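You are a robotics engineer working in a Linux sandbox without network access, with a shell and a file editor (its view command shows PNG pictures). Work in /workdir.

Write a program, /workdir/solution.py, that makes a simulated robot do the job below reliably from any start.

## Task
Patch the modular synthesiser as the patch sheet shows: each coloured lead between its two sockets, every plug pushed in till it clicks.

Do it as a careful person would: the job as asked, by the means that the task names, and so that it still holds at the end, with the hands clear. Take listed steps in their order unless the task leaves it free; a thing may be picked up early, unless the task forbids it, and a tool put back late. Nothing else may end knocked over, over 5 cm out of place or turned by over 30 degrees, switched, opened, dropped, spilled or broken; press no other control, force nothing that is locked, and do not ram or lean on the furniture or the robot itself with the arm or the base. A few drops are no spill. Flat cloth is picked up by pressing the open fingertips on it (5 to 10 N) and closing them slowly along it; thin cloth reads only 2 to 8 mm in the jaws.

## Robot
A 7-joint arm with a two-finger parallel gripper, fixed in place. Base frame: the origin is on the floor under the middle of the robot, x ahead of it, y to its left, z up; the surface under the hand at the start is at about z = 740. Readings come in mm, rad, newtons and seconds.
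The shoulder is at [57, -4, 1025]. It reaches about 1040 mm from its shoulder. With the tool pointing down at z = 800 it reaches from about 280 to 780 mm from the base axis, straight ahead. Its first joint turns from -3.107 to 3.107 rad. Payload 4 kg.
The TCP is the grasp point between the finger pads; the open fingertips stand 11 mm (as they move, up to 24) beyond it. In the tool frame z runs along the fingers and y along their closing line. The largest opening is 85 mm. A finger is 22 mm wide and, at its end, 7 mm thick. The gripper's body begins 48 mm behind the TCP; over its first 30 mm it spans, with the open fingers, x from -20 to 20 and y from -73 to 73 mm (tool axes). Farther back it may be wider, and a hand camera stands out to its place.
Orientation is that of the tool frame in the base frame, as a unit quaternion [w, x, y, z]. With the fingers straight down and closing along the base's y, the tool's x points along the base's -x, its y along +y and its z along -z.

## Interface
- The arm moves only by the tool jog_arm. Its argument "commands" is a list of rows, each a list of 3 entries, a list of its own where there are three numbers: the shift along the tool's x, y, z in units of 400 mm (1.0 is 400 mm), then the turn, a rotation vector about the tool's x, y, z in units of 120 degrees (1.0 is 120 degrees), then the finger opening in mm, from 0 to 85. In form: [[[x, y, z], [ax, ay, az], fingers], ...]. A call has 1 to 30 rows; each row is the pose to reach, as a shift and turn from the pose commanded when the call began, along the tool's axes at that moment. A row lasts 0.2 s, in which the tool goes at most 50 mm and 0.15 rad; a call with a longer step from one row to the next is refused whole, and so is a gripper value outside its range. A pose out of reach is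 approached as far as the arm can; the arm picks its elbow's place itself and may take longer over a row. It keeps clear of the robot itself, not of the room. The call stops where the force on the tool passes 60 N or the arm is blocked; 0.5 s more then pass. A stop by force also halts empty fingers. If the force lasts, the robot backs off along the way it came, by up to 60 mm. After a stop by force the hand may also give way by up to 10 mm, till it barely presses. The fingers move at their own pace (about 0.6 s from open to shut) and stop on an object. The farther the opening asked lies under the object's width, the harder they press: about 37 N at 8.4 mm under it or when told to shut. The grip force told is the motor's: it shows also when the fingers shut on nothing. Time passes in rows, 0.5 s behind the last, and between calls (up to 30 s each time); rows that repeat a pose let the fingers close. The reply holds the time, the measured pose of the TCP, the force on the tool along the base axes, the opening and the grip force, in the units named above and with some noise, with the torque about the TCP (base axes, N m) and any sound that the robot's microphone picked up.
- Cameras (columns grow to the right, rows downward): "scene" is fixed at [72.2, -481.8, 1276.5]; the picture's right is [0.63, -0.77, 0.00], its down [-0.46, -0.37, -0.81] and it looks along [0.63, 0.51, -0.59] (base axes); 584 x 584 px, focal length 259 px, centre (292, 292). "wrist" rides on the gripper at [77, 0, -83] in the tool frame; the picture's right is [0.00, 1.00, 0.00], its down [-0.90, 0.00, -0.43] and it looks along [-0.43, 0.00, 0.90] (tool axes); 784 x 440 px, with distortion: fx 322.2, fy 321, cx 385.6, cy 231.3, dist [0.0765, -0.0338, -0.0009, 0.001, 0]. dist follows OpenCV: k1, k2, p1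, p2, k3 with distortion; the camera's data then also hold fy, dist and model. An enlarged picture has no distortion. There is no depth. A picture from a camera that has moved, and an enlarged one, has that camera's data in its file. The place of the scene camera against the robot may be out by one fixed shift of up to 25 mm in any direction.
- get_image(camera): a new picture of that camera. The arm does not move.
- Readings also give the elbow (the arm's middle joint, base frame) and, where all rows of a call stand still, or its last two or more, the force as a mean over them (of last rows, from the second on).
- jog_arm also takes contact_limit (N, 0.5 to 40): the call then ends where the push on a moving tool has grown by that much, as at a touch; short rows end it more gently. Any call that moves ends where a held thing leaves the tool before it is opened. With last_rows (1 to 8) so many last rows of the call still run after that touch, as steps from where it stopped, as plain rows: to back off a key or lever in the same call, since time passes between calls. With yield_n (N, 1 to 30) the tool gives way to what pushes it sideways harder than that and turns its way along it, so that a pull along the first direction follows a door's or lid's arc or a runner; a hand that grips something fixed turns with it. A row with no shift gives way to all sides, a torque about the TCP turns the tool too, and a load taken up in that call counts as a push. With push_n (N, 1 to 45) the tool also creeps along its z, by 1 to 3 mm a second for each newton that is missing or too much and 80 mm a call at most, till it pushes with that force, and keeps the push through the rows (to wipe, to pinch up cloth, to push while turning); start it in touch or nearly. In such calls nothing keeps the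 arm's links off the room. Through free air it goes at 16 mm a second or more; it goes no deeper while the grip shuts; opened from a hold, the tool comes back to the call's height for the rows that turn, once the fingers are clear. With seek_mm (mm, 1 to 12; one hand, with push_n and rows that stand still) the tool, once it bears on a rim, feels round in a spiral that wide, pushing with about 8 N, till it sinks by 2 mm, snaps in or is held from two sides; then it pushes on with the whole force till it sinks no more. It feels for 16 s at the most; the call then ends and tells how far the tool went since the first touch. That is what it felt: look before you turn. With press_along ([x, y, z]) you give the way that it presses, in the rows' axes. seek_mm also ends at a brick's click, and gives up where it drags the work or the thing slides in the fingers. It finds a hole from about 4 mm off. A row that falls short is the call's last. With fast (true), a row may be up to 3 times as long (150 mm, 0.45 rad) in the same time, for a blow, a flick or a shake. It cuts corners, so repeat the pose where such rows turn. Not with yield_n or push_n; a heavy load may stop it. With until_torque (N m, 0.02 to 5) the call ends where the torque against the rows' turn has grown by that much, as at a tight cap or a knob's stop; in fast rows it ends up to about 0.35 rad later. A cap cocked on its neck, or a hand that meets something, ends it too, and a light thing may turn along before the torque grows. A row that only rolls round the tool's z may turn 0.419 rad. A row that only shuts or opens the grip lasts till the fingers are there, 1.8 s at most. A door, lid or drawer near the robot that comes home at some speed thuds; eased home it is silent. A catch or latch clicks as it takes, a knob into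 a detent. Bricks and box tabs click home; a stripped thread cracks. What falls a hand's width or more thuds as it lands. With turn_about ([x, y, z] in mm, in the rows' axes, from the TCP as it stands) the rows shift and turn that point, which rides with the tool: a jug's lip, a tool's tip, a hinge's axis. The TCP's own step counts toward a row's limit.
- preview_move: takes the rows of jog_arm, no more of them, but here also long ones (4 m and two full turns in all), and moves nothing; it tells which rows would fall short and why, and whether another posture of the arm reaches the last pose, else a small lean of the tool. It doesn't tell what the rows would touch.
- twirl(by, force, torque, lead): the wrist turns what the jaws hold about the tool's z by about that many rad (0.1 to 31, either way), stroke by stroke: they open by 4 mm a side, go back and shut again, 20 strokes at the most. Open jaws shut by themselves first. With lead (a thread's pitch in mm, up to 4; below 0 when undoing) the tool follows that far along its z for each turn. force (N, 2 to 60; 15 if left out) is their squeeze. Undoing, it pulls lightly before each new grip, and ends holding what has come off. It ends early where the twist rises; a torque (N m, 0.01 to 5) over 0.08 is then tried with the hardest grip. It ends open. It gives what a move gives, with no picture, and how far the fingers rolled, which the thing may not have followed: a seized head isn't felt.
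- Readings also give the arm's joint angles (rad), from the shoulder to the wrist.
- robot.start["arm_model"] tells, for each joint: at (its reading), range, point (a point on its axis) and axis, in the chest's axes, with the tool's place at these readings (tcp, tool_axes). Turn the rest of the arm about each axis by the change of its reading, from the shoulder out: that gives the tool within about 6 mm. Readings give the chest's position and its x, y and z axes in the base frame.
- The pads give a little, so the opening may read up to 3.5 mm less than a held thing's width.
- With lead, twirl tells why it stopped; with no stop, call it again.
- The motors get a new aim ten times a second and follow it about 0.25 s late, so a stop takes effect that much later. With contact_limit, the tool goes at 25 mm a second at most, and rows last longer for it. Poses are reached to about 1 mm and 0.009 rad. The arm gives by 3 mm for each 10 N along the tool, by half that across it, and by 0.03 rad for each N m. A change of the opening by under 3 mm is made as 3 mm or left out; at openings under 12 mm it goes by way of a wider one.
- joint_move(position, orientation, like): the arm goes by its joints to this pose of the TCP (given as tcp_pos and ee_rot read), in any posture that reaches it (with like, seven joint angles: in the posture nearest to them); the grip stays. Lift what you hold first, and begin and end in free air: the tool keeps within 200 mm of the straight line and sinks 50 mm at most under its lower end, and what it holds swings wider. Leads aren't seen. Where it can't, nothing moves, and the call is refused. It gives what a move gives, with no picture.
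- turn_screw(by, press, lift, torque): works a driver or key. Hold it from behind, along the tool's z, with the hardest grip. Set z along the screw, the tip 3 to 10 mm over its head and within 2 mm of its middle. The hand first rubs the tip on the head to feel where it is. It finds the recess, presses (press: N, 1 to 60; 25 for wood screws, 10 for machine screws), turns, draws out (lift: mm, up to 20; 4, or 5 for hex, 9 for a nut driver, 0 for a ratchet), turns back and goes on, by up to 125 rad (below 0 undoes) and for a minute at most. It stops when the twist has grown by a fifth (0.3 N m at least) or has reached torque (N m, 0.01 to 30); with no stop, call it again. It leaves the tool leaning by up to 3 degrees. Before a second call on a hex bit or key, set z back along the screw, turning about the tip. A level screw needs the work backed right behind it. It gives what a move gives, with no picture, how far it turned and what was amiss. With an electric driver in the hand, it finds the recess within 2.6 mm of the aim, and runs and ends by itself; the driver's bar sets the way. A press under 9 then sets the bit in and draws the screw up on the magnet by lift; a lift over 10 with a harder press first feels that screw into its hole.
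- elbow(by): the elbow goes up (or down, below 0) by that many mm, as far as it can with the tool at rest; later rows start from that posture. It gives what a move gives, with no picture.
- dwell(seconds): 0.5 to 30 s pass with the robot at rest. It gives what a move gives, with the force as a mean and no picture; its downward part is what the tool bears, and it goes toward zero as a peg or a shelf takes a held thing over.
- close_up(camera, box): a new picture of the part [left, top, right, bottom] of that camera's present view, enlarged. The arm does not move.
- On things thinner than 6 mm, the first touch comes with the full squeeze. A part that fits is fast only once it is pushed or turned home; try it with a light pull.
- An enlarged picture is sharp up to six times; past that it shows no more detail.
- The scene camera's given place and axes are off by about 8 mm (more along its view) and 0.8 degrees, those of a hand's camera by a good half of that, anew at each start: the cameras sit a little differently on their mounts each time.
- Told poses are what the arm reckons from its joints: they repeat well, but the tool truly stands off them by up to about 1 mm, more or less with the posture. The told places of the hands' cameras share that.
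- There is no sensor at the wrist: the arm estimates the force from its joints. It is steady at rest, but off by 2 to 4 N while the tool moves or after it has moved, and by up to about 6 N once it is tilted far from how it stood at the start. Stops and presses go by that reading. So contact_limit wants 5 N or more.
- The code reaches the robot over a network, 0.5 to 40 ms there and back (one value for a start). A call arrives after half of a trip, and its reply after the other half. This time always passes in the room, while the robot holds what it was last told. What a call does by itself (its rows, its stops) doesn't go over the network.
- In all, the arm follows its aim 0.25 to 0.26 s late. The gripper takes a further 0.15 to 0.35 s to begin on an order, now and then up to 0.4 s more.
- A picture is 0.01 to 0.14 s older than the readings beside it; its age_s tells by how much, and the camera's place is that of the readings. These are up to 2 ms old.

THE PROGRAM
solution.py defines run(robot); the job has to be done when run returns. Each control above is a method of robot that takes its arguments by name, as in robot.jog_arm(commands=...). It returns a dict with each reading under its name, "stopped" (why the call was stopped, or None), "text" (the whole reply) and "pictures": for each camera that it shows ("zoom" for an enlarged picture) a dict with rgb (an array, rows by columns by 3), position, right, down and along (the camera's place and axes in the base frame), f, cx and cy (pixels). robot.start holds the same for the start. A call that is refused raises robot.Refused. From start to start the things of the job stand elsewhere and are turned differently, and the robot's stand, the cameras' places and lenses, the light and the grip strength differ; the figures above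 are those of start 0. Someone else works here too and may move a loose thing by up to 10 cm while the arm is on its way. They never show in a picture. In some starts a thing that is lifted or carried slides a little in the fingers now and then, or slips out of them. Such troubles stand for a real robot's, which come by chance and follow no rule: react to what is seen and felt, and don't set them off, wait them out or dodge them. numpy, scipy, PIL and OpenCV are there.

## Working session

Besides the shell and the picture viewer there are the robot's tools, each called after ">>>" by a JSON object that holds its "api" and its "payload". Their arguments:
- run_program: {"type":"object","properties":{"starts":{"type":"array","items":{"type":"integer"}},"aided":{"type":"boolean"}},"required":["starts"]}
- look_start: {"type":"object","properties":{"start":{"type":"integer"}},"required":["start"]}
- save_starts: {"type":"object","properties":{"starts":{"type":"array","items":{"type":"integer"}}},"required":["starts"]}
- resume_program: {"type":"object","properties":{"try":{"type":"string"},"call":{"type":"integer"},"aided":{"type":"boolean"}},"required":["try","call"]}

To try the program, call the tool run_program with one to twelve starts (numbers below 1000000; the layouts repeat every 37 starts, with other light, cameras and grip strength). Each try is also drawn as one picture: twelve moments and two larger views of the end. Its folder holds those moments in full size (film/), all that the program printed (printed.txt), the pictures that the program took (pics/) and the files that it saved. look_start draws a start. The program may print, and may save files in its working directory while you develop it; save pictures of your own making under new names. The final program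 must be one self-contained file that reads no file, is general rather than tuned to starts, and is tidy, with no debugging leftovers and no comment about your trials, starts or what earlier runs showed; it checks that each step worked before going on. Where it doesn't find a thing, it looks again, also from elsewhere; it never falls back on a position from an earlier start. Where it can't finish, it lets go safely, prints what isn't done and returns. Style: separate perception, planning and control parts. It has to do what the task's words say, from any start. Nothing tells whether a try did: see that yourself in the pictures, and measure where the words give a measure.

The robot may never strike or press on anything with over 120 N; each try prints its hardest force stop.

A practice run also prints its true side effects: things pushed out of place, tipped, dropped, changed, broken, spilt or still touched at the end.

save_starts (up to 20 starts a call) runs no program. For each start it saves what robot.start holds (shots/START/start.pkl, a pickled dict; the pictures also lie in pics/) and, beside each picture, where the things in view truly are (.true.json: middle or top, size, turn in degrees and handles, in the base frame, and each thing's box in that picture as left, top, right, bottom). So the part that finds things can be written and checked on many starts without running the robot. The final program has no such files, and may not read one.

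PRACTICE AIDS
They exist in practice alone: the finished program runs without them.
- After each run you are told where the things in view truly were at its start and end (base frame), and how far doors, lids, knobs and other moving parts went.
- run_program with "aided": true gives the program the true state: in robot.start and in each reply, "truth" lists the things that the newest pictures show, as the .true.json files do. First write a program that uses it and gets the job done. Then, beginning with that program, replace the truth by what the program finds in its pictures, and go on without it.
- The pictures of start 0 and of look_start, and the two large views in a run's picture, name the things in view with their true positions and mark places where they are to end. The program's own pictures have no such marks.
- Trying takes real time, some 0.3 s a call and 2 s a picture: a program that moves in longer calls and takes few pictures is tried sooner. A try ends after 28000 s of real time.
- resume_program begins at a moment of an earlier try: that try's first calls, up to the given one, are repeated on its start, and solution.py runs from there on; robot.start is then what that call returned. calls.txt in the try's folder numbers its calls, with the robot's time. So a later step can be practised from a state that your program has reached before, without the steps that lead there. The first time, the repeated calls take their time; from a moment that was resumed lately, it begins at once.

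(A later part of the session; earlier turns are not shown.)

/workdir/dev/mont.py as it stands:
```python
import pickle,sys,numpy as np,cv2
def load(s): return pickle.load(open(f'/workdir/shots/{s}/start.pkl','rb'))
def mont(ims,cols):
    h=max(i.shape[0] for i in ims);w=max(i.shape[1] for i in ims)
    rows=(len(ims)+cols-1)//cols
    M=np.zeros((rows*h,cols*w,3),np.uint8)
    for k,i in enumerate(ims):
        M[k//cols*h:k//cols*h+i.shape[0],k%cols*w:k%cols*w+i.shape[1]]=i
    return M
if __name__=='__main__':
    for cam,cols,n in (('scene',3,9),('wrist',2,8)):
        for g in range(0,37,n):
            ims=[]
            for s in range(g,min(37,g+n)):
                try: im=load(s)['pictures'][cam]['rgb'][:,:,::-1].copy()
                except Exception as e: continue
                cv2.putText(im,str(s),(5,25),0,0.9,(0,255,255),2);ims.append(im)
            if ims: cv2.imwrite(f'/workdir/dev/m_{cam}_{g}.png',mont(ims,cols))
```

```bash
cd /workdir/dev; cat src/50_kin.py; cat dbg.py; cat x_hop.py; cat tr.sh q.py sh.py top.py
```

```text
# =============================================================================
# Planning: the arm
# =============================================================================

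UPPER_ARM, FOREARM, HAND_LENGTH = 421.0, 314.4, 309.5
WRIST_NEAREST, WRIST_FARTHEST = 275.0, 722.0
MAST_PLACE, MAST_CLEARANCE = np.array([-58.0, 170.0]), 92.0
BACKGROUND_FRONT, BACKGROUND_HEIGHT = -250.0, 320.0
JOINT_ROOM = 0.45
ROW_TURN = 8.0


def block_corners(xs, ys, zs):
    return list(itertools.product(xs, ys, zs))


@functools.lru_cache(maxsize=None)
def hand_outline(opening):
    """Points on the outside of the hand and wrist, in tool axes."""
    outer = opening / 2 + FINGER_THICKNESS
    knuckle = 62 + opening * 0.14
    rim = [(42 * math.cos(a), 42 * math.sin(a), z)
           for a in np.arange(0, 6.28, 0.785) for z in (-100, -160, -230, -300, -350)]
    return np.array(
        block_corners((-11, 11), (-opening / 2 - 7, opening / 2 + 7), (FINGER_TIP,))
        + block_corners((-11, 11), (-outer, outer), (15, 0))
        + block_corners((-18, 18), (-outer - 14, outer + 14), (-15,))
        + block_corners((-20, 20), (-knuckle, -30, 0, 30, knuckle), (-50, -75))
        + block_corners((-53, -30), (-16, 16), (-80, -120))
        + [(x, y, z) for x, z in ((63, -94), (87, -80), (98, -103)) for y in (-14, 14)]
        + block_corners((40, 76), (-46, 0, 46), (-140, -165)) + rim, float)


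def needs_flip(first, last):
    return abs(first[4] - last[4]) > 2.2


class Kinematics:
    """A model of the arm and of the way its controller follows a path."""

    def __init__(self, start):
        model = start["arm_model"]
        chest, chest_axes = np.array(start["chest position"]), np.array(start["chest axes"]).T
        self.rest = np.array(model["at"])
        self.points = np.array(model["point"]) @ chest_axes.T + chest
        self.joint_axes = np.array([unit(chest_axes @ axis) for axis in model["axis"]])
        self.tool_place = chest_axes @ model["tcp"] + chest
        u, _, vt = np.linalg.svd(chest_axes @ np.array(model["tool_axes"]).T)
        self.tool_axes = u @ vt
        self.shoulder = np.array([*self.points[0, :2], self.points[1, 2]])
        self.limits = np.array(model["range"]) + (0.05, -0.05)
        self.limits[3, 0] = 0.25

    def forward(self, joints):
        """The tool's place and axes, the Jacobian (per metre), and a point of each joint."""
        turn, shift = np.eye(3), np.zeros(3)
        points, axes = np.empty((7, 3)), np.empty((7, 3))
        for i, (point, axis) in enumerate(zip(self.points, self.joint_axes)):
            points[i], axes[i] = turn @ point + shift, turn @ axis
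            turn = turn @ turn_matrix(axis * (joints[i] - self.rest[i]))
            shift = points[i] - turn @ point
        place = turn @ self.tool_place + shift
        return place, turn @ self.tool_axes, np.vstack([np.cross(axes, place - points).T / 1000, axes.T]), points

    def step(self, joints, pose):
        """The joints after a short move to the pose, the elbow giving way to the mast; None where it falls short."""
        joints = self._solve(joints, pose)
        if joints is None or self.clear_of_itself(joints):
            return joints
        return next(filter(self.clear_of_itself, self._swung(joints, pose, 0.2)), None)

    def _swung(self, joints, pose, angle):
        """The postures in that pose with the elbow swung a little either way."""
        swing = angle * np.linalg.svd(self.forward(joints)[2])[2][-1]
        trials = [self._solve(np.clip(joints + way * swing, *self.limits.T), pose) for way in (1, -1)]
        return [trial for trial in trials if trial is not None]

    def _solve(self, joints, pose):
        target_axes = pose.axes
        for _ in range(8):
            place, axes, jacobian, _ = self.forward(joints)
            error = np.concatenate([(pose.place - place) / 1000, cv2.Rodrigues(target_axes @ axes.T)[0].ravel()])
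            if np.linalg.norm(error[:3]) < 0.001 and np.linalg.norm(error[3:]) < 0.005:
                return joints
            change = self._damped(jacobian, error)
            allowed = np.clip(joints + change, *self.limits.T) - joints
            stuck = np.abs(allowed - change) > 1e-9
            if stuck.any():
                change = allowed
                change[~stuck] = self._damped(jacobian[:, ~stuck], error - jacobian[:, stuck] @ allowed[stuck])
            joints = np.clip(joints + np.clip(change, -0.25, 0.25), *self.limits.T)
        return None

    @staticmethod
    def _damped(jacobian, error):
        return jacobian.T @ np.linalg.solve(jacobian @ jacobian.T + 1e-4 * np.eye(6), error)

    def clearances(self, joints):
        """By how much the arm keeps clear of the mast, the hand of the shoulder, and the elbow of the desk."""
        place, _, _, points = self.forward(joints)
        shares = np.linspace(0, 1, 7)[:, None]
        links = [a + (b - a) * shares for a, b in ((points[1], points[3]), (points[3], points[5]), (points[5], place))]
        return (np.linalg.norm(np.vstack(links)[:, :2] - MAST_PLACE, axis=1).min() - MAST_CLEARANCE,
                np.linalg.norm((links[2] - self.shoulder)[:, :2], axis=1).min() - 150,
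                points[3, 2] - NOMINAL_DESK_Z - 280)

    def clear_of_itself(self, joints):
        return min(self.clearances(joints)) > 0

    def follow(self, joints, poses):
        """The joints along a row of nearby poses, or None."""
        track = [joints]
        for pose in poses:
            track.append(self.step(track[-1], pose))
            if track[-1] is None:
                return None
        return track

    def postures(self, pose):
        """The joint angles in which the arm reaches the pose, with its wrist bent the usual way or flipped.

        The last joint's stop lies where the camera faces outward, or inward once the wrist is flipped.
        """
        if self.overreach(pose):
            return []
        rolled = Pose(pose.place, pose.azimuth + 180, -pose.tilt, -pose.lean)
        found = self._plain_postures(pose) + [self._flipped(joints, rolled, side)
                                              for joints in self._plain_postures(rolled) for side in (1, -1)]
        return sorted((self.eased(joints, pose) for joints in found if joints is not None), key=self.strain)

    def _plain_postures(self, pose):
        """The postures that are reached from high over the desk, with the elbow up, turning the hand either way."""
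        bearing = self.bearing(pose.place)
        turn = wrap(pose.azimuth - bearing)
        tracks = []
        for roll in (turn + 180, turn - 180):
            if abs(roll) < 240:
                joints = np.radians([min(bearing, 85), 12, 0, 88, 0, 80, np.clip(roll, -150, 150)])
                start = Pose.from_axes(*self.forward(joints)[:2])
                tracks.append(self.follow(joints, resampled([start, pose.turned_near(start.azimuth)], 60)))
        return [track[-1] for track in tracks if track]

    def _flipped(self, joints, pose, side):
        """The posture with the wrist flipped and the elbow swung to that side, the hand half a turn on; or None."""
        for _ in range(16):
            best = max([joints, *filter(self.clear_of_itself, self._swung(joints, pose, 0.2))],
                       key=lambda trial: side * trial[4])
            if best is joints or side * joints[4] > JOINT_ROOM:
                break
            joints = best
        flipped = joints * (1, 1, 1, 1, 1, -1, 1) - (0, 0, 0, 0, side * math.pi, 0, 0)
        return flipped if self.limits[4, 0] < flipped[4] < self.limits[4, 1] else None

    def waypoints(self, first, last):
        """Postures high over the desk that lead from one to the other, by a straight wrist where it has to flip."""
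        def raised(joints, bearing, shoulder, bend):
            twist, roll = np.clip(joints[[4, 6]], -2.6, 2.6)
            return np.array([*np.radians([bearing, shoulder, 0, 85]), twist, math.copysign(bend, joints[5]), roll])

        ends = [raised(joints, np.clip(self.bearing(self.forward(joints)[0]), -30, 70), 10, 1.3)
                for joints in (first, last)]
        flip = [raised(joints, 20, -12, 0.26) for joints in (first, last) if needs_flip(first, last)]
        return [ends[0], *flip, ends[1]]

    def strain(self, joints):
        """How near the joints are to their limits and the arm to the mast, and how far the elbow is swung aside."""
        room = np.minimum(joints - self.limits[:, 0], self.limits[:, 1] - joints)
        return (np.sum(np.maximum(JOINT_ROOM - room, 0) ** 2) + 0.01 * joints[2] ** 2
                + (max(0.0, 30 - self.clearances(joints)[0]) / 100) ** 2)

    def eased(self, joints, pose):
        """The posture with the elbow swung to where there is the least strain."""
        for _ in range(12):
            best = min([joints, *filter(self.clear_of_itself, self._swung(joints, pose, 0.12))], key=self.strain)
            if best is joints:
                break
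            joints = best
        return joints

    def bearing(self, point):
        return azimuth_of(point - self.shoulder)

    def overreach(self, pose):
        """Positive where the pose is too far out for the arm, negative where too near, else zero."""
        fingers = pose.axes[:, 2]
        wrist = pose.place - fingers * HAND_LENGTH - self.shoulder
        span = np.linalg.norm(wrist)
        if span > WRIST_FARTHEST:
            return 1
        if span < WRIST_NEAREST or np.linalg.norm(wrist[:2]) < 170:
            return -1
        droop = math.acos((span ** 2 + FOREARM ** 2 - UPPER_ARM ** 2) / (2 * span * FOREARM))
        forearm = direction(azimuth_of(wrist), math.degrees(math.asin(wrist[2] / span) - droop))
        return int(forearm @ fingers < math.cos(self.limits[5, 1] - 0.04))

    def leaning_out(self, pose):
        """The pose with the fingers pointing outward, the more the farther it is from the shoulder."""
        angle = np.interp(np.linalg.norm((pose.place - self.shoulder)[:2]), (330, 630), (0, 32))
        turn = math.radians(pose.azimuth - self.bearing(pose.place))
        return replace(pose, tilt=angle * math.cos(turn), lean=-angle * math.sin(turn))

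    def within_reach(self, pose):
        """The pose, moved level toward or away from the shoulder until it is in reach."""
        outward = heading(self.bearing(pose.place))
        side = self.overreach(pose)
        if not side:
            return pose
        short, enough = 0.0, 8.0
        while enough < 400 and self.overreach(pose.shifted(-side * enough * outward)) == side:
            short, enough = enough, enough * 1.5
        for _ in range(5):
            middle = (short + enough) / 2
            if self.overreach(pose.shifted(-side * middle * outward)) == side:
                short = middle
            else:
                enough = middle
        return pose.shifted(-side * enough * outward)


def clears_things(pose, opening, synth, margin=3.0):
    """Whether the hand keeps clear of the desk, the case and the things behind it."""
    points = pose.to_base(hand_outline(opening))
    _, front, height = synth.desk_coordinates(points).T
    return (synth.case_distance(points).min() > margin and height.min() > min(margin, 0) - 0.5
            and np.all((front > BACKGROUND_FRONT) | (height > BACKGROUND_HEIGHT)))


def row_count(first, second, stride):
    """How many rows it takes from one pose to the other."""
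    azimuth, tilt, lean = second.azimuth - first.azimuth, second.tilt - first.tilt, second.lean - first.lean
    skew = math.sin(math.radians(max(abs(first.lean), abs(second.lean))))
    turn = math.sqrt(azimuth ** 2 + tilt ** 2 + lean ** 2 + 2 * abs(azimuth * tilt) * skew)
    return max(np.linalg.norm(second.place - first.place) / stride, turn / ROW_TURN)


def resampled(corners, stride):
    """Evenly spaced poses through the corners, without the first one."""
    marks = np.cumsum([0] + [row_count(a, b, stride) + 1e-6 for a, b in zip(corners, corners[1:])])
    poses = []
    for mark in np.linspace(0, marks[-1], math.ceil(marks[-1]) + 1)[1:]:
        i = min(np.searchsorted(marks, mark), len(corners) - 1)
        poses.append(corners[i - 1].blend(corners[i], (mark - marks[i - 1]) / (marks[i] - marks[i - 1])))
    return poses


def smoothed(start, poses, length):
    """A running mean over the poses; one as long as a hanging plug's swing keeps it still."""
    table = np.array([[*p.place, p.azimuth, p.tilt, p.lean]
                      for p in [start] * (length - 1) + poses + poses[-1:] * (length - 1)])
    means = np.lib.stride_tricks.sliding_window_view(table, length, axis=0).mean(axis=-1)
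    return [Pose(row[:3], *row[3:]) for row in means]




# ---- development wrapper
import time as _time, pickle as _pickle, traceback as _tb
_lines=[]
_print=print
def print(*a):
    s=' '.join(str(x) for x in a);_lines.append(f'[{len(_R.log)-1}|{_R.t:.0f}] '+s)
class _Rec:
    def __init__(s,robot): s._r=robot;s.start=robot.start;s.Refused=robot.Refused;s.log=[('start',{},s._strip(robot.start))];s.t=0;s.truth={}
    def _strip(s,r):
        r=dict(r);r['pictures']={c:{k:v for k,v in p.items() if k!='rgb'} for c,p in r.get('pictures',{}).items()};return r
    def __getattr__(s,name):
        f=getattr(s._r,name)
        def g(**kw):
            r=f(**kw);s.log.append((name,kw,s._strip(r)));s.t=r.get('t',s.t)
            x=[l for l in r.get('text','').splitlines() if l.startswith(('heard','stopped','the tool went'))]
            if x: print('   ~',name,' | '.join(x)[:170])
            return r
        return g
def _sy(): return _J.lookout.synth
def _fmt(x):
    d=_sy().desk_coordinates
    if isinstance(x,Move):
        return f'{x.plug.colour}@{d(x.plug.place).round()} az{wrap(x.plug.azimuth-_sy().azimuth):.0f} tilt{x.tilt} f{int(x.flipped)} -> {x.socket or d(x.goal.place).round()} park{None if x.park is None else d(x.park)[:2].round()} turn{x.turn:.0f}'+('' if x.draw is None else f' draw{d(x.draw)[:2].round()}')+('' if x.twin is None else f' bend{bend_side(x.plug,x.twin):.0f}')
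    if isinstance(x,Plug): return f'{x.place.round(1)} th{math.degrees(math.atan2(x.axis[2],-x.axis[0])):.1f}'
    if isinstance(x,float): return f'{x:.1f}'
    if isinstance(x,Planner): return ''
    return str(x)
def _trace(cls,name,before=False):
    f=getattr(cls,name)
    def g(j,*a,**k):
        if before: print(name,*[_fmt(x) for x in a])
        r=f(j,*a,**k)
        d=_sy().desk_coordinates
        if name=='look_at_leads':
            _states.append((len(_R.log)-1,j.synth.origin,j.synth.azimuth,j.arm.calibration.mount.copy(),j.arm.calibration.wood,j.scene.edge))
            _scenes.append((len(_R.log)-1,{**j.scene.__dict__,'synth':(j.synth.origin,j.synth.azimuth),'loose':{c:[(p.place,p.axis) for p in ps] for c,ps in j.scene.loose.items()},'maps':{c:cv2.imencode('.png',(m*255).astype(np.uint8))[1] for c,m in j.scene.maps.items()}},[(p.colour,p.place,p.axis) for p in _J.history.failures]))
            print('survey',len(j.scene.seated),' '.join(f'{c[0]}({d(p.place)[0]:.0f},{d(p.place)[1]:.0f},{wrap(p.azimuth-j.synth.azimuth):.0f})' for c,ps in j.scene.loose.items() for p in ps))
            if len(_states)>=_MAXROUNDS: raise GiveUp('round limit of the test')
        elif name=='check_sockets': print('  gaps',{n:round(float(g_),1) for n,g_ in j.gaps.items()})
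        elif name=='sight_plug': print('  plug',d(r[0].place).round(1),f'az{wrap(r[0].azimuth-j.synth.azimuth):.1f} p{r[0].pitch:.1f}')
        elif name=='sight_socket': print('  socket',((r.origin-j.synth.origin)@j.synth.panel_axes).round(1))
        elif name=='lower_to':
            if r>2: print('  lowered short by',_fmt(r))
        elif name=='socket_gap': print('  socket_gap',*a,_fmt(r))
        elif not before: print(' ',name,_fmt(r[0] if isinstance(r,tuple) else r))
        return r
    setattr(cls,name,g)
_states=[];_scenes=[];_MAXROUNDS=99
#EXPERIMENT
for _n in ('look_at_leads','sight_plug','sight_grip','sight_socket','socket_gap'): _trace(Lookout,_n)
_trace(Job,'check_sockets');_trace(Arm,'lower_to');_trace(Job,'unhook',True)
for _n in ('make','press_again','push_home','hop','bring_back','lay_down','unplug'): _trace(Hand,_n,True)
for _n in ('draw_out','touch_case'): _trace(Hand,_n)
_init=Job.__init__
def _init2(s,robot):
    global _J
    _J=s;_init(s,robot)
Job.__init__=_init2
_run=run
def run(robot):
    global _R
    _R=_Rec(robot);t0=_time.time();np.set_printoptions(suppress=True)
    try: _run(_R)
    except Exception: print(_tb.format_exc())
    finally:
        _pickle.dump(_R.log,open('log.pkl','wb'));_pickle.dump(_states,open('states.pkl','wb'));_pickle.dump(_scenes,open('scenes.pkl','wb'))
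        open('trace.txt','w').write('\n'.join(_lines)+'\n')
        _print(_lines[-1][-300:],'| setbacks',sum('Setback:' in l for l in _lines),'| real',round(_time.time()-t0))

_jog=Arm.jog
_hp=hop_path
class _HP(list): pass
def hop_path(*a): return _HP(_hp(*a))
def _jog2(s,poses,**o):
    if not isinstance(poses,_HP): return _jog(s,poses,**o)
    for i,p in enumerate(poses):
        _jog(s,[p,p])
        if i in (0,2,4,6,8,10):
            r=s.call('get_image',camera='scene');T=r['truth'];T=T['things'] if isinstance(T,dict) else T
            s.call('get_image',camera='wrist')
            print(i,(s.pose.place-p.place).round(1),s.pose.place.round(),s.reading['ft_force'],s.reading['moment'],s.width,s.reading['finger_force'],[(t['name'][:5],t['centre'],t.get('yaw'),t.get('tilt')) for t in T if t['name'].startswith(('mod','green synthesiser l'))])
    raise GiveUp('x')
Arm.jog=_jog2
#!/bin/bash
# short trace
for r in "$@"; do echo "== $r"; grep -vE '\]   (plug|sight_grip|socket )' /workdir/runs/${r/_/_start}/trace.txt | sed -E 's/; the commanded pose.*//; s/the force on the tool changed by as much as was asked/CONTACT/; s/it sank and bears again, or is held from two sides/sank/; s/the tool went since the first touch/went/; s/stopped in row [0-9]+: //; s/   ~ jog_arm/ ~/; s/[\x27]//g; s/\. +/ /g; s/parkNone //' | awk '/went:.*snap.*sank/{next} /gaps/{ if ($0 !~ /: ([4-9]|[1-9][0-9]|inf)/) next; } /survey/{ if (!ENVIRON["S"]) next } {print}' | cut -c1-170; done
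from lib import *
d=rdir(sys.argv[1]);L=rlog(d);a,b=map(int,sys.argv[2].split('-'))
for i in range(a,b+1):
    n,kw,r=L[i]
    if 'tcp_pos' not in r: print(i,n);continue
    cal,sy,e=state_at(d,i);p=pose_at(L,i)
    print(i,n,f"t{r['t']:.1f}",sy.desk_coordinates(p.place).round(0),f'az{wrap(p.azimuth-sy.azimuth):.0f} ti{p.tilt:.0f} le{p.lean:.0f}','F',(np.array(r['ft_force'])@sy.desk_axes).round(1),'w',r['width'],'j',np.array(r['joint angles']).round(2),{k:v for k,v in kw.items() if k not in('commands','position','orientation','like','press_along')},len(kw.get('commands',[])),(r['stopped'] or '')[:60])
# sh.py cols scale run:call,call ...   (nearest picture at or before each call)
from lib import *
ims=[];sc=float(sys.argv[2])
for a in sys.argv[3:]:
    r,cs=a.split(':');P=run_pics(rdir(r))
    for c in cs.split(','):
        k=max(i for i in P if i<=int(c));im=cv2.resize(cv2.imread(P[k]),None,fx=sc,fy=sc,interpolation=cv2.INTER_AREA)
        cv2.putText(im,f'{r}:{k}',(5,16),0,0.5,(0,255,255),1);ims.append(im)
cv2.imwrite('/workdir/dev/o.png',mont(ims,int(sys.argv[1])))
# top.py cols x0 x1 run:call,...  desk top views
from lib import *
ims=[];x0,x1=map(int,sys.argv[2:4])
for a in sys.argv[4:]:
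    r,cs=a.split(':');d=rdir(r);L=rlog(d);P=run_pics(d)
    for c in map(int,cs.split(',')):
        cal,sy,e=state_at(d,c);ks=[k for k in P if k<=c and L[k][0]=='get_image'];j=max([i for i in range(c) if L[i][0]=='jog_arm' and i<ks[-1] and L[i][2]['width']<80],default=0)
        V=[view_at(d,k) for k in ks if k>j]
        R,F=np.meshgrid(np.arange(x0,x1,1.),np.arange(-120,280,1.));pts=sy.on_desk(np.stack([R,F,0*R+3],-1))
        img=np.zeros(R.shape+(3,),np.uint8);near=np.full(R.shape,1e9)
        for v in V:
            ok=cv2.resize(well_seen(v,sy,pts[::4,::4]).astype(np.uint8),R.shape[::-1])>0;dist=np.where(ok,np.linalg.norm(pts-v.place,axis=-1),np.where(v.shows(pts),1e6,1e9))
            m=dist<near;img[m]=v.sample(v.rgb,pts)[m];near=np.minimum(near,dist)
        img=img[:,:,::-1].copy();cv2.rectangle(img,(-x0-230,-5),(-x0+230,143),(255,255,255),1)
        for s in (1,-1): cv2.circle(img,(-x0+s*190,118),8,(0,0,255),1)
        cv2.putText(img,f'{r}:{c}',(5,16),0,0.5,(0,255,255),1);ims.append(img)
cv2.imwrite('o.png',mont(ims,int(sys.argv[1])))
```

```bash
cd /workdir/dev; ls /workdir/runs | tail -30; cat lib.py; for r in /workdir/runs/020*; do echo $r; tail -22 $r/trace.txt | cut -c1-330; done
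```

```text
012_start13
012_start18
013_start13
014_start13
014_start24
015_start0
015_start1
015_start13
015_start14
016_start2
016_start5
017_start0
018_start37
018_start44
018_start51
018_start63
019_start77
019_start78
019_start80
019_start82
019_start83
019_start84
019_start85
019_start86
019_start89
019_start90
019_start91
019_start92
020_start77
020_start89
import glob,pickle,json,time,sys
_src=''.join(open(f).read() for f in sorted(glob.glob('/workdir/dev/src/*.py')))
open('/workdir/dev/built.py','w').write(_src)
sys.path.insert(0,'/workdir/dev')
from built import *
from mont import mont,load
np.set_printoptions(suppress=True,precision=2,linewidth=170)
def things(s):
    T={}
    for c in ('scene','wrist'):
        for t in json.load(open(f'/workdir/shots/{s}/pics/000_{c}.true.json'))['things']: T[(t['name'],tuple(t['centre']))]=t
    return list(T.values())
def true_plug(t):
    a=direction(t['yaw']-90,t['tilt']-90);return Plug(t['name'].split()[0],np.array(t['centre'])-14*a,a)
def true_synth(T):
    for t in T:
        if t['name'].startswith('mod'): return Synth(np.array(t['centre'])-61.6*heading(t['yaw']+90)-7*UP,t['yaw']+90)
def pic(f):
    j=json.load(open(f[:-4]+'.json'));j['rgb']=cv2.imread(f)[:,:,::-1].copy();return j
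def rlog(d): return pickle.load(open(d+'/log.pkl','rb'))
def run_views(d,cal,kind='wrist'):
    return [View(pic(f),cal) for f in sorted(glob.glob(f'{d}/pics/*_{kind}.png'))]
def survey_of(d):
    cal=Calibration();V=run_views(d,cal)[:7]
    sy=next(s for s in map(find_synth,V) if s)
    for reach in (9,3.5,3.5): sy,m=fit_synth(V,sy,reach,10,True)
    cal.learn_wood(V,sy);return cal,V,sy
def rdir(r): return r if r.startswith('/') else f'/workdir/runs/{r.replace("_","_start")}'
def run_pics(d):
    L=rlog(d);F=sorted((f for f in glob.glob(d+'/pics/*.png') if not f.split('/')[-1].startswith('000')),key=lambda f:int(f.split('/')[-1].split('_')[0]))
    return dict(zip([i for i,x in enumerate(L) if x[0] in('get_image','close_up')],F))
def pose_at(L,i):
    r=next(x[2] for x in L[i::-1] if 'tcp_pos' in x[2]);w,x,y,z=r['ee_rot']
    return Pose.from_axes(r['tcp_pos'],Rotation.from_quat([x,y,z,w]).as_matrix())
def state_at(d,i):
    S=pickle.load(open(d+'/states.pkl','rb'));s=([x for x in S if x[0]<=i] or S[:1])[-1]
    cal=Calibration();cal.mount=s[3];cal.wood=s[4];return cal,Synth(s[1],s[2]),s[5]
def view_at(d,i): return View(pic(run_pics(d)[i]),state_at(d,i)[0])
def truth_at(L,i):
    T=L[i][2].get('truth',[]);return T['things'] if isinstance(T,dict) else T
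/workdir/runs/020_start77
[60|150]   plug [-314.5  134.     7.5] az143.0 p-0.0
[66|158]   sight_grip [ 5.6  1.4 14.2] th9.0
[67|160]    ~ jog_arm stopped in row 2: the force on the tool changed by as much as was asked; the commanded pose now lies on the row's line, as far along as the tool got
[67|160] bring_back
[70|164] Setback: stopped in row 2: the force on the tool changed by as much as was asked
[76|176]   gaps {}
[84|199] survey 0 r(202,160,142) r(238,188,143) y(-412,40,146) y(-450,13,145) b(22,196,-136) b(55,164,-136) g(-318,137,142) g(-195,145,157) p(376,123,139) p(410,154,138)
[84|199] unhook  green -1
[84|199] hop -1 [46.0, 20.0, 20.0]
[92|235]    ~ jog_arm stopped in row 11: the force on the tool changed by as much as was asked; the commanded pose now lies on the row's line, as far along as the tool got
[92|235]   touch_case 890.3
[96|237] 0 [ -0.4  -0.9 -13.3] [349. 618. 891.] [0.2, -1.2, -17.0] [0.07, -0.12, 0.31] 14.1 35.3 [('green', [293.0, 521.0, 744.0], None, None), ('modul', [534.0, 493.0, 804.0], -35.0, 0)]
[97|238]    ~ jog_arm stopped in row 2: the arm was blocked; the commanded pose is now the measured one
[100|239] 2 [ -4.2  -1.2 -28.5] [348. 616. 891.] [-3.8, 3.4, -18.8] [0.18, -0.17, 0.08] 14.1 35.4 [('green', [291.0, 522.0, 744.0], None, None), ('modul', [533.0, 492.0, 804.0], -34.0, 0)]
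[101|241]    ~ jog_arm stopped in row 2: the arm was blocked; the commanded pose is now the measured one
[104|242] 4 [ -7.4  -1.1 -28.1] [356. 631. 891.] [-7.9, -0.3, -16.8] [0.24, -0.11, 0.2] 14.1 36.6 [('green', [297.0, 532.0, 744.0], None, None), ('modul', [536.0, 499.0, 804.0], -37.0, 0)]
[105|243]    ~ jog_arm stopped in row 2: the arm was blocked; the commanded pose is now the measured one
[108|244] 6 [ -8.2  -1.3 -27.2] [371. 654. 891.] [-9.1, -0.8, -11.9] [0.1, -0.11, 0.12] 14.1 35.4 [('green', [312.0, 549.0, 744.0], None, None), ('modul', [542.0, 510.0, 804.0], -40.0, 0)]
[109|246]    ~ jog_arm stopped in row 2: the arm was blocked; the commanded pose is now the measured one
[112|246] 8 [ -5.   -0.5 -11.9] [373. 656. 891.] [-6.9, -1.9, -11.8] [-0.04, -0.27, 0.29] 14.1 35.7 [('green', [314.0, 551.0, 744.0], None, None), ('modul', [543.0, 511.0, 804.0], -41.0, 0)]
[116|248] 10 [-2.2  2.5  1.2] [375. 659. 892.] [-11.0, 2.6, -12.7] [0.08, -0.1, 0.05] 14.1 36.5 [('green', [316.0, 553.0, 744.0], None, None), ('modul', [544.0, 513.0, 804.0], -41.0, 0)]
[120|255] Stopped, as x. Not done: red in socket 1, red in socket 5, yellow in socket 2, yellow in socket 8, blue in socket 4, blue in socket 6, green in socket 7, green in socket 10, purple in socket 9, purple in socket 11.
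/workdir/runs/020_start89
[34|94]   sight_grip [ 1.   0.2 16.7] th12.2
[35|100]    ~ jog_arm stopped in row 5: the force on the tool changed by as much as was asked; the commanded pose now lies on the row's line, as far along as the tool got
[35|100] bring_back
[38|104] Setback: stopped in row 5: the force on the tool changed by as much as was asked
[44|117]   gaps {}
[48|127] survey 0 r(274,12,166) r(326,19,172) y(-455,127,170) y(-409,132,175) b(-19,133,-51) b(-50,99,-48) g(-95,63,-145) g(-327,174,125) p(377,35,-146) p(409,13,-144)
[48|127] unhook  green -1
[48|127] hop -1 [46.0, 20.0, 20.0]
[56|157]    ~ jog_arm stopped in row 11: the force on the tool changed by as much as was asked; the commanded pose now lies on the row's line, as far along as the tool got
[56|157]   touch_case 890.3
[60|159] 0 [ -1.1  -1.6 -13.6] [274. 595. 891.] [2.1, 2.8, -17.8] [0.28, 0.18, 0.21] 14.1 43.7 [('green', [194.0, 505.0, 743.0], None, None), ('modul', [426.0, 432.0, 804.0], -46.0, 0)]
[61|160]    ~ jog_arm stopped in row 2: the arm was blocked; the commanded pose is now the measured one
[64|161] 2 [ -5.   -2.7 -24.3] [272. 592. 895.] [-4.0, 5.5, -19.0] [0.11, 0.27, 0.23] 14.1 43.9 [('green', [197.0, 526.0, 744.0], None, None), ('modul', [425.0, 430.0, 806.0], -46.0, 1)]
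[65|163]    ~ jog_arm stopped in row 2: the arm was blocked; the commanded pose is now the measured one
[68|164] 4 [ -5.9  -1.7 -21.4] [285. 604. 898.] [-6.8, 5.3, -17.8] [0.1, 0.15, 0.3] 14.1 43.5 [('green', [205.0, 536.0, 745.0], None, None), ('modul', [431.0, 437.0, 807.0], -48.0, 1)]
[69|165]    ~ jog_arm stopped in row 2: the arm was blocked; the commanded pose is now the measured one
[70|167]    ~ jog_arm stopped in row 2: the arm was blocked; the commanded pose is now the measured one
[72|167] 6 [ -7.1  -4.1 -26.8] [304. 621. 892.] [-1.6, 0.4, -13.4] [0.04, 0.02, 0.09] 14.1 43.9 [('green', [222.0, 549.0, 743.0], None, None), ('modul', [440.0, 444.0, 804.0], -52.0, 0)]
[74|169]    ~ jog_arm stopped in row 2: the arm was blocked; the commanded pose is now the measured one
[76|169] 8 [ -1.9  -1.8 -11.6] [308. 625. 892.] [-1.7, -1.6, -14.5] [0.37, 0.02, 0.07] 14.1 43.8 [('green', [224.0, 550.0, 743.0], None, None), ('modul', [442.0, 447.0, 804.0], -52.0, 0)]
[80|171] 10 [ 0.7 -0.4  1.6] [310. 627. 892.] [-1.5, -4.7, -14.7] [-0.03, -0.04, -0.01] 14.1 44.1 [('green', [224.0, 551.0, 743.0], None, None), ('modul', [443.0, 448.0, 804.0], -53.0, 0)]
[83|176] Stopped, as x. Not done: red in socket 1, red in socket 5, yellow in socket 2, yellow in socket 8, blue in socket 4, blue in socket 6, green in socket 7, green in socket 10, purple in socket 9, purple in socket 11.
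```

```bash
cd /workdir/dev; S=1 ./tr.sh 019_77 | head -150
```

```text
== 019_77
[20|51] survey 0 r(204,159,143) r(240,187,143) y(-412,39,145) y(-450,13,144) b(23,197,-136) b(56,164,-137) g(-242,128,165) g(-197,140,166) p(412,153,138) p(377,123,138)
[20|51] unhook  green -1
[20|51] make green@[-242 128 7.] az165 tilt0.0 f0 -> [-417 120 7.] turn-47 
[37|92]  ~ CONTACT
[37|92] bring_back
[40|96] Setback: CONTACT
[50|122] survey 0 r(203,160,142) r(239,188,143) y(-450,13,144) y(-411,38,144) b(22,197,-136) b(55,164,-136) g(-195,145,156) g(-314,132,142) p(376,124,138) p(411,154,139)
[50|122] unhook  green -1
[50|122] make green@[-314 132 7.] az142 tilt0.0 f0 -> [-414 113 7.] turn-25 
[67|160]  ~ CONTACT
[67|160] bring_back
[70|164] Setback: CONTACT
[84|199] survey 0 r(239,187,143) r(203,159,142) y(-412,39,145) y(-450,13,144) b(22,197,-136) b(55,164,-138) g(-318,137,140) g(-196,145,157) p(376,123,138) p(411,153,139)
[84|199] unhook  green -1
[84|199] hop -1 [46.0, 20.0, 20.0]
[92|235]  ~ CONTACT
[92|235]   touch_case 890.5
[97|244]  ~ CONTACT
[97|244]   touch_case 890.2
[106|259] survey 0 r(269,181,149) r(231,157,149) y(-434,76,153) y(-393,99,151) b(55,212,-130) b(84,177,-131) g(-271,164,153) g(-153,148,-177) p(400,104,144) p(437,130,144
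[106|259] unhook  green -1
[106|259] make green@[-271 164 7.] az153 tilt0.0 f0 -> [-367 168 7.] turn-19 
[123|297]  ~ CONTACT
[123|297] bring_back
[126|302] Setback: CONTACT
[136|328] survey 0 r(270,181,148) r(231,157,148) y(-434,76,150) y(-393,98,148) b(55,212,-131) b(84,176,-129) g(-148,136,-179) g(-274,174,153) p(438,130,145) p(400,104,144
[136|328] unhook  green -1
[136|328] hop -1 [20.0, 20.0]
[144|357]  ~ CONTACT
[144|357]   touch_case 890.3
[149|367]  ~ CONTACT
[149|367]   touch_case 890.4
[158|392] survey 0 r(280,179,149) r(240,156,150) y(-385,116,153) y(-427,96,152) b(94,179,-128) b(66,216,-129) g(-259,178,159) g(-130,135,-170) p(446,122,146) p(407,97,147
[158|392] unhook  green -1
[158|392] hop -1 [20.0]
[166|419]   touch_case 890.3
[171|427]  ~ CONTACT
[171|427]   touch_case 890.3
[180|451] survey 0 r(288,175,152) r(248,154,153) y(-378,132,155) y(-420,113,155) b(76,219,-127) b(103,182,-128) g(-118,134,-164) g(-245,178,162) p(413,90,148) p(453,114,1
[180|451] make blue@[103 182 7.] az-128 tilt27.0 f0 -> 4 park[160 100.] turn128 bend1 
[211|545] survey 1 r(248,154,151) r(288,176,151) y(-379,132,153) b(100,113,-66) g(-119,134,-164) g(-246,177,165) p(415,91,147)
[211|545] make blue@[100 113 7.] az-66 tilt27.0 f0 -> 6 turn66 
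[240|602] survey 2 r(248,154,150) r(288,176,150) y(-379,132,156) y(-421,112,153) g(-245,177,162) g(-118,134,-165) p(452,115,147) p(413,91,149)
[240|602] make green@[-245 177 7.] az162 tilt27.0 f0 -> 7 park[268 100.] turn-162 draw[-201 381.] bend-1 
[257|652]  ~ CONTACT
[257|652] bring_back
[260|656] Setback: CONTACT
[270|677] survey 2 r(248,154,153) r(288,176,152) y(-379,132,154) y(-421,112,153) g(-81,60,-135) g(-244,183,135) p(414,91,147) p(452,116,148)
[270|677] make green@[-244 183 7.] az135 tilt27.0 f0 -> 7 park[-232 100.] turn-135 draw[-98 324.] bend-1 
[283|704]  ~ CONTACT
[283|704] bring_back
[286|709] Setback: CONTACT
[296|729] survey 2 r(288,176,151) r(247,154,152) y(-379,131,155) y(-420,111,151) g(-236,187,120) g(-84,54,-132) p(413,91,147) p(453,115,148)
[296|729] make purple@[453 115 7.] az148 tilt0.0 f0 -> [436 173 7.] turn80 
[324|805] survey 2 r(247,154,153) r(287,176,152) y(-379,131,152) y(-421,111,150) g(-237,187,120) g(-83,54,-134) p(360,161,176) p(440,175,-174)
[324|805] make purple@[440 175 7.] az-174 tilt0.0 f0 -> [397 216 7.] turn0 
[352|886] survey 2 r(288,176,152) r(247,154,153) y(-378,132,155) y(-421,112,152) g(-236,188,121) g(-83,54,-134) p(344,189,171) p(397,216,175)
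[352|886] make purple@[397 216 7.] az175 tilt27.0 f0 -> 9 park[340 100.] turn-175 bend1 
[385|973] survey 3 r(248,154,151) r(288,176,151) y(-379,133,155) y(-421,112,154) g(-237,187,121) g(-83,54,-133) p(307,102,-70)
[385|973] make purple@[307 102 7.] az-70 tilt27.0 f0 -> 11 turn70 
[415|1036] survey 4 r(248,154,151) r(288,176,151) y(-379,132,156) y(-420,112,150) g(-236,188,120) g(-83,54,-134)
[415|1036] make green@[-83 54 7.] az-134 tilt14.0 f1 -> [-127 208 7.] turn0 
[428|1071]  ~ CONTACT
[428|1071]   lowered short by 9.8
[431|1075]  ~ CONTACT
[431|1075]   lowered short by 15.4
[434|1079]  ~ CONTACT
[434|1079]   lowered short by 9.2
[435|1080] Setback: the fingers did not get down beside the plug
[447|1117] survey 4 r(288,175,151) r(248,154,151) y(-379,132,155) y(-420,113,154) g(-236,188,120) g(-84,54,-133)
[447|1117] make yellow@[-420 113 7.] az154 tilt0.0 f0 -> [-377 71 7.] turn-40 
[479|1201] survey 4 r(288,176,151) r(248,155,151) y(-392,78,141) y(-377,131,149) g(-236,188,121) g(-83,54,-133)
[479|1201] make yellow@[-392 78 7.] az141 tilt0.0 f0 -> [-435 120 7.] turn-40 
[511|1283] survey 4 r(288,176,152) r(247,154,152) y(-381,144,118) y(-435,116,120) g(-236,187,121) g(-84,54,-133)
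[511|1283] make yellow@[-435 116 7.] az120 tilt27.0 f0 -> 8 park[-256 100.] turn-120 bend-1 
[539|1353] survey 5 r(288,176,151) r(248,155,151) y(-184,96,65) g(-237,187,119) g(-83,54,-133)
[539|1353] Setback: the other yellow plug cannot be taken
[545|1362] survey 5 r(288,176,152) r(247,154,152) y(-184,96,65) g(-236,188,120) g(-84,54,-133)
[545|1362] unplug 8 0.7 
[555|1403]  ~ heard: pop
[555|1403]   draw_out True
[555|1403] lay_down  8 [-1.4  0 19.7] th27.0 None
[567|1433] survey 4 r(248,154,151) r(288,177,151) y(57,129,-24) y(-158,88,33) g(-236,188,120) g(-83,54,-134)
[567|1433] make yellow@[-158 88 7.] az33 tilt27.0 f0 -> 8 park[364 100.] turn-33 bend1 
[603|1541] survey 5 r(288,176,152) r(247,154,152) y(307,112,-55) g(-236,188,120) g(-84,54,-133)
[603|1541] Setback: the other yellow plug cannot be taken
[609|1553] survey 5 r(288,176,152) r(247,154,150) y(307,112,-60) g(-236,188,120) g(-84,54,-132)
[609|1553] unplug 8 -0.4 
[619|1594]  ~ heard: pop
[619|1594]   draw_out True
[619|1594] lay_down  8 [-1.4  0 19.7] th27.0 None
[631|1624] survey 4 r(288,175,151) r(248,155,154) y(54,132,17) y(289,95,-50) g(-236,188,120) g(-83,54,-134)
[631|1624] make yellow@[ 54 132 7.] az17 tilt27.0 f0 -> 8 park[364 100.] turn-17 bend1 
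[666|1736] survey 5 r(288,176,152) r(248,155,154) y(326,107,-63) g(-236,188,120) g(-84,54,-133)
[666|1736] Setback: the other yellow plug cannot be taken
[672|1748] survey 5 r(288,176,152) r(248,155,154) y(327,107,-62) g(-236,188,120) g(-84,54,-134)
[672|1748] unplug 8 -0.8 
[682|1790]  ~ heard: pop
[682|1790]   draw_out True
[682|1790] lay_down  8 [-1.4  0 19.7] th27.0 None
[694|1819] survey 4 r(248,156,154) r(288,176,151) y(2,64,42) y(320,91,-71) g(-236,188,120) g(-83,54,-134)
[694|1819] make yellow@[320 91 7.] az-71 tilt27.0 f0 -> 8 park[-256 100.] turn71 bend-1 
[716|1892]  ~ went: [14.4, 14.3, -9.8] | heard: snap
[723|1903] survey 5 r(248,156,153) r(288,176,151) y(-191,99,53) g(-237,187,118) g(-83,54,-134)
[723|1903] Setback: the other yellow plug cannot be taken
[729|1912] survey 5 r(248,155,153) r(288,176,151) y(-191,99,53) g(-236,188,121) g(-83,54,-134)
[729|1912] unplug 8 -0.0 
[735|1929]  ~ heard: pop
[735|1929]   draw_out True
[735|1929] lay_down  8 [-1.4  0 19.7] th27.0 None
[747|1958] survey 4 r(248,155,152) r(288,177,151) y(71,69,-12) y(-186,88,46) g(-236,188,120) g(-83,54,-134)
[747|1958] make yellow@[71 69 7.] az-12 tilt27.0 f0 -> 8 park[-256 100.] turn12 bend-1 
[778|2055] survey 5 r(248,155,155) r(288,176,151) y(-191,105,53) g(-235,188,119) g(-84,54,-133)
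[778|2055] Setback: the other yellow plug cannot be taken
[784|2063] survey 5 r(248,155,154) r(288,176,153) y(-190,106,52) g(-235,189,120) g(-84,54,-132)
[784|2063] unplug 8 -0.4 
[794|2105]  ~ heard: pop
[794|2105]   draw_out True
[794|2105] lay_down  8 [-1.4  0 19.7] th27.0 None
[806|2134] survey 4 r(248,156,153) r(288,176,150) y(85,68,13) y(-186,95,58) g(-235,189,121) g(-83,54,-133)
[806|2134] make yellow@[-186 95 7.] az58 tilt27.0 f0 -> 8 park[364 100.] turn-58 bend1 
[842|2248] survey 5 r(288,176,151) r(247,155,154) y(308,110,-60) g(-234,191,122) g(-84,54,-132)
[842|2248] Setback: the other yellow plug cannot be taken
[848|2259] survey 5 r(288,176,152) r(246,158,147) y(307,110,-63) g(-234,192,122) g(-84,54,-133)
[848|2259] unplug 8 0.5 
[858|2300]  ~ heard: pop
[858|2300]   draw_out True
[858|2300] lay_down  8 [-1.4  0 19.7] th27.0 None
[866|2322] Stopped, as too many steps failed Not done: red in socket 1, red in socket 5, yellow in socket 2, yellow in socket 8, green in socket 7, green in socket 10.
```

```bash
cd /workdir/dev; python sh.py 2 1.0 020_77:6,9,98,110; for r in 019_92 018_51 015_13; do ./tr.sh $r | head -40; done
```

```text
== 019_92
[18|69] unhook  red 1
[18|69] make red@[244 102 7.] az-165 tilt0.0 f0 -> [473 10 7.] turn43 
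[44|143] unhook  red 1
[44|143] hop 1 [46.0, 20.0, 20.0]
[48|152]  ~ CONTACT
[48|152]   touch_case 888.0
[50|155]  ~ the held thing left the tool
[53|160]  ~ CONTACT
[53|160]   touch_case 889.6
[62|199] unhook  red 1
[62|199] hop 1 [20.0, 20.0]
[66|209]   touch_case 890.0
[68|214]  ~ the held thing left the tool
[71|218]  ~ CONTACT
[71|218]   touch_case 890.3
[80|258] unhook  red 1
[80|258] hop 1 [20.0]
[84|268]   touch_case 889.8
[89|277]  ~ CONTACT
[89|277]   touch_case 888.0
[98|317] make red@[415 101 7.] az-103 tilt18.0 f0 -> 1 park[ 52 100.] turn103 draw[305 326.] bend1 
[130|423] make red@[-42 106 7.] az-49 tilt0.0 f0 -> [-102 106 7.] turn-40 
[148|467]  ~ CONTACT
[148|467]   lowered short by 4.0
[154|486] make red@[-99 133 7.] az-51 tilt0.0 f0 -> [-151 103 7.] turn0 
[172|530]  ~ CONTACT
[172|530]   lowered short by 2.3
[182|559] make red@[-147 103 7.] az-39 tilt18.0 f0 -> 5 turn39 
[215|640] make blue@[ 61 140 7.] az-80 tilt0.0 f0 -> [31 88 7.] turn0 
[233|685]  ~ CONTACT
[243|737] make blue@[31 89 7.] az-70 tilt18.0 f0 -> 4 park[160 100.] turn70 bend1 
[274|836] make blue@[ 92 114 7.] az-66 tilt18.0 f0 -> 6 turn66 
[303|904] make green@[-239 152 7.] az148 tilt18.0 f0 -> 7 park[268 100.] turn-148 bend1 
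[334|1008] make green@[204 106 7.] az-97 tilt18.0 f0 -> 10 turn97 
[367|1100] make purple@[406 156 7.] az-170 tilt18.0 f0 -> 9 park[340 100.] turn170 bend1 
[394|1177] make purple@[268 109 7.] az-65 tilt18.0 f0 -> 11 turn65 
[423|1247] make yellow@[-449 53 7.] az-159 tilt18.0 f0 -> 2 park[-472 100.] turn159 bend-1 
[448|1337]  ~ went: [6.7, 1.2, -4.0]
[449|1338] push_home 2
== 018_51
[18|56] unhook  red 1
[18|56] make red@[232 110 7.] az-178 tilt0.0 f0 -> [459 94 7.] turn68 
[44|113] unhook  red 1
[44|113] hop 1 [46.0, 20.0, 20.0]
[48|135]  ~ CONTACT
[48|135]   touch_case 888.6
[50|140]  ~ the held thing left the tool
[53|144]  ~ CONTACT
[53|144]   touch_case 890.1
[62|174] make blue@[ 12 142 7.] az-84 tilt18.0 f0 -> 6 park[-268 95.] turn84 bend-1 
[93|272] make blue@[-200 108 7.] az65 tilt18.0 f0 -> 4 turn-65 
[126|361] make red@[104 87 7.] az127 tilt18.0 f0 -> 5 park[-304 90.] turn-127 draw[528 346.] bend-1 
[143|407]  ~ CONTACT
[143|407] bring_back
[146|412] Setback: CONTACT
[156|436] make yellow@[-441 16 7.] az157 tilt0.0 f0 -> [-386 39 7.] turn0 
[180|489] make red@[374 139 7.] az-143 tilt18.0 f0 -> 5 park[196 100.] turn143 draw[338 290.] bend1 
[208|571] make red@[118 110 7.] az-60 tilt18.0 f0 -> 1 turn60 
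[241|660] make green@[-282 -40 7.] az147 tilt14.0 f1 -> [-324 61 7.] turn0 
[269|734] make green@[-327 64 7.] az158 tilt18.0 f0 -> 7 park[268 100.] turn-158 draw[-634 -77.] bend1 
[298|821] make green@[196 114 7.] az-60 tilt18.0 f0 -> 10 turn60 
[327|878] make yellow@[-398 41 7.] az167 tilt18.0 f0 -> 8 park[364 100.] turn-167 bend1 
[355|958] make yellow@[271 106 7.] az-65 tilt18.0 f0 -> 2 turn65 
[388|1052] make purple@[420 10 7.] az-152 tilt18.0 f0 -> 9 park[340 100.] turn152 bend1 
[419|1143]   gaps {6: 1.2, 4: 1.5, 5: 1.3, 1: 0.6, 7: -0.9, 10: 1.1, 8: 4.1, 2: 2.6, 9: 0.4}
[419|1143] make purple@[265 109 7.] az-62 tilt18.0 f0 -> 11 turn62 
[444|1189]   gaps {6: 1.4, 4: 1.8, 5: 1.1, 1: 1.2, 7: -0.4, 10: 2.0, 8: 4.1, 2: 2.8, 9: -1.0, 11: 1.5}
[444|1189] Patched: red 1 to 5, yellow 2 to 8, blue 4 to 6, green 7 to 10, purple 9 to 11
== 015_13
[18|68] unhook  green -1
[18|68] make green@[-232 145 7.] az175 tilt0.0 f0 -> [-335 199 7.] turn-30 
[33|97]  ~ CONTACT
[33|97]   lowered short by 6.6
[43|135] unhook  green -1
[43|135] hop -1
[47|157]  ~ CONTACT
[59|190] make blue@[145 167 7.] az-100 tilt18.0 f0 -> 6 park[-268 100.] turn100 
[86|270] make blue@[-182 117 7.] az64 tilt18.0 f0 -> 4 turn-64 
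[115|362] make green@[-280 225 7.] az163 tilt18.0 f0 -> 7 park[268 100.] turn-163 draw130 
[143|458] make green@[198 124 7.] az-67 tilt18.0 f0 -> 10 turn67 
[172|529] make red@[284 55 7.] az-160 tilt0.0 f0 -> [381 31 7.] turn0 
[196|594] make purple@[463 -36 7.] az-165 tilt18.0 f0 -> 9 park[340 97.] turn-195 
[224|681] make purple@[281 120 7.] az-65 tilt18.0 f0 -> 11 turn65 
[253|754] make red@[336 40 7.] az171 tilt0.0 f0 -> [324 -9 7.] turn0 
[277|817] make red@[366 -15 7.] az-159 tilt18.0 f0 -> 1 park[ 52 100.] turn-201 
[305|906] make red@[-129 109 7.] az-89 tilt18.0 f0 -> 5 turn89 
[334|976] make yellow@[-403 164 7.] az170 tilt18.0 f0 -> 2 park[-472 100.] turn190 
[361|1047]   gaps {6: 0.8, 4: 0.3, 7: 0.0, 10: 1.6, 9: -0.8, 11: 1.2, 1: 1.4, 5: 1.2, 2: 4.0}
[365|1066] make yellow@[-389 111 7.] az66 tilt18.0 f0 -> 8 turn-66 
[390|1147]   gaps {6: -0.5, 4: 0.1, 7: -0.8, 10: 0.5, 9: -0.6, 11: 0.3, 1: 1.5, 5: 1.5, 2: 3.9, 8: 4.2}
[390|1147] Patched: red 1 to 5, yellow 2 to 8, blue 4 to 6, green 7 to 10, purple 9 to 11
```

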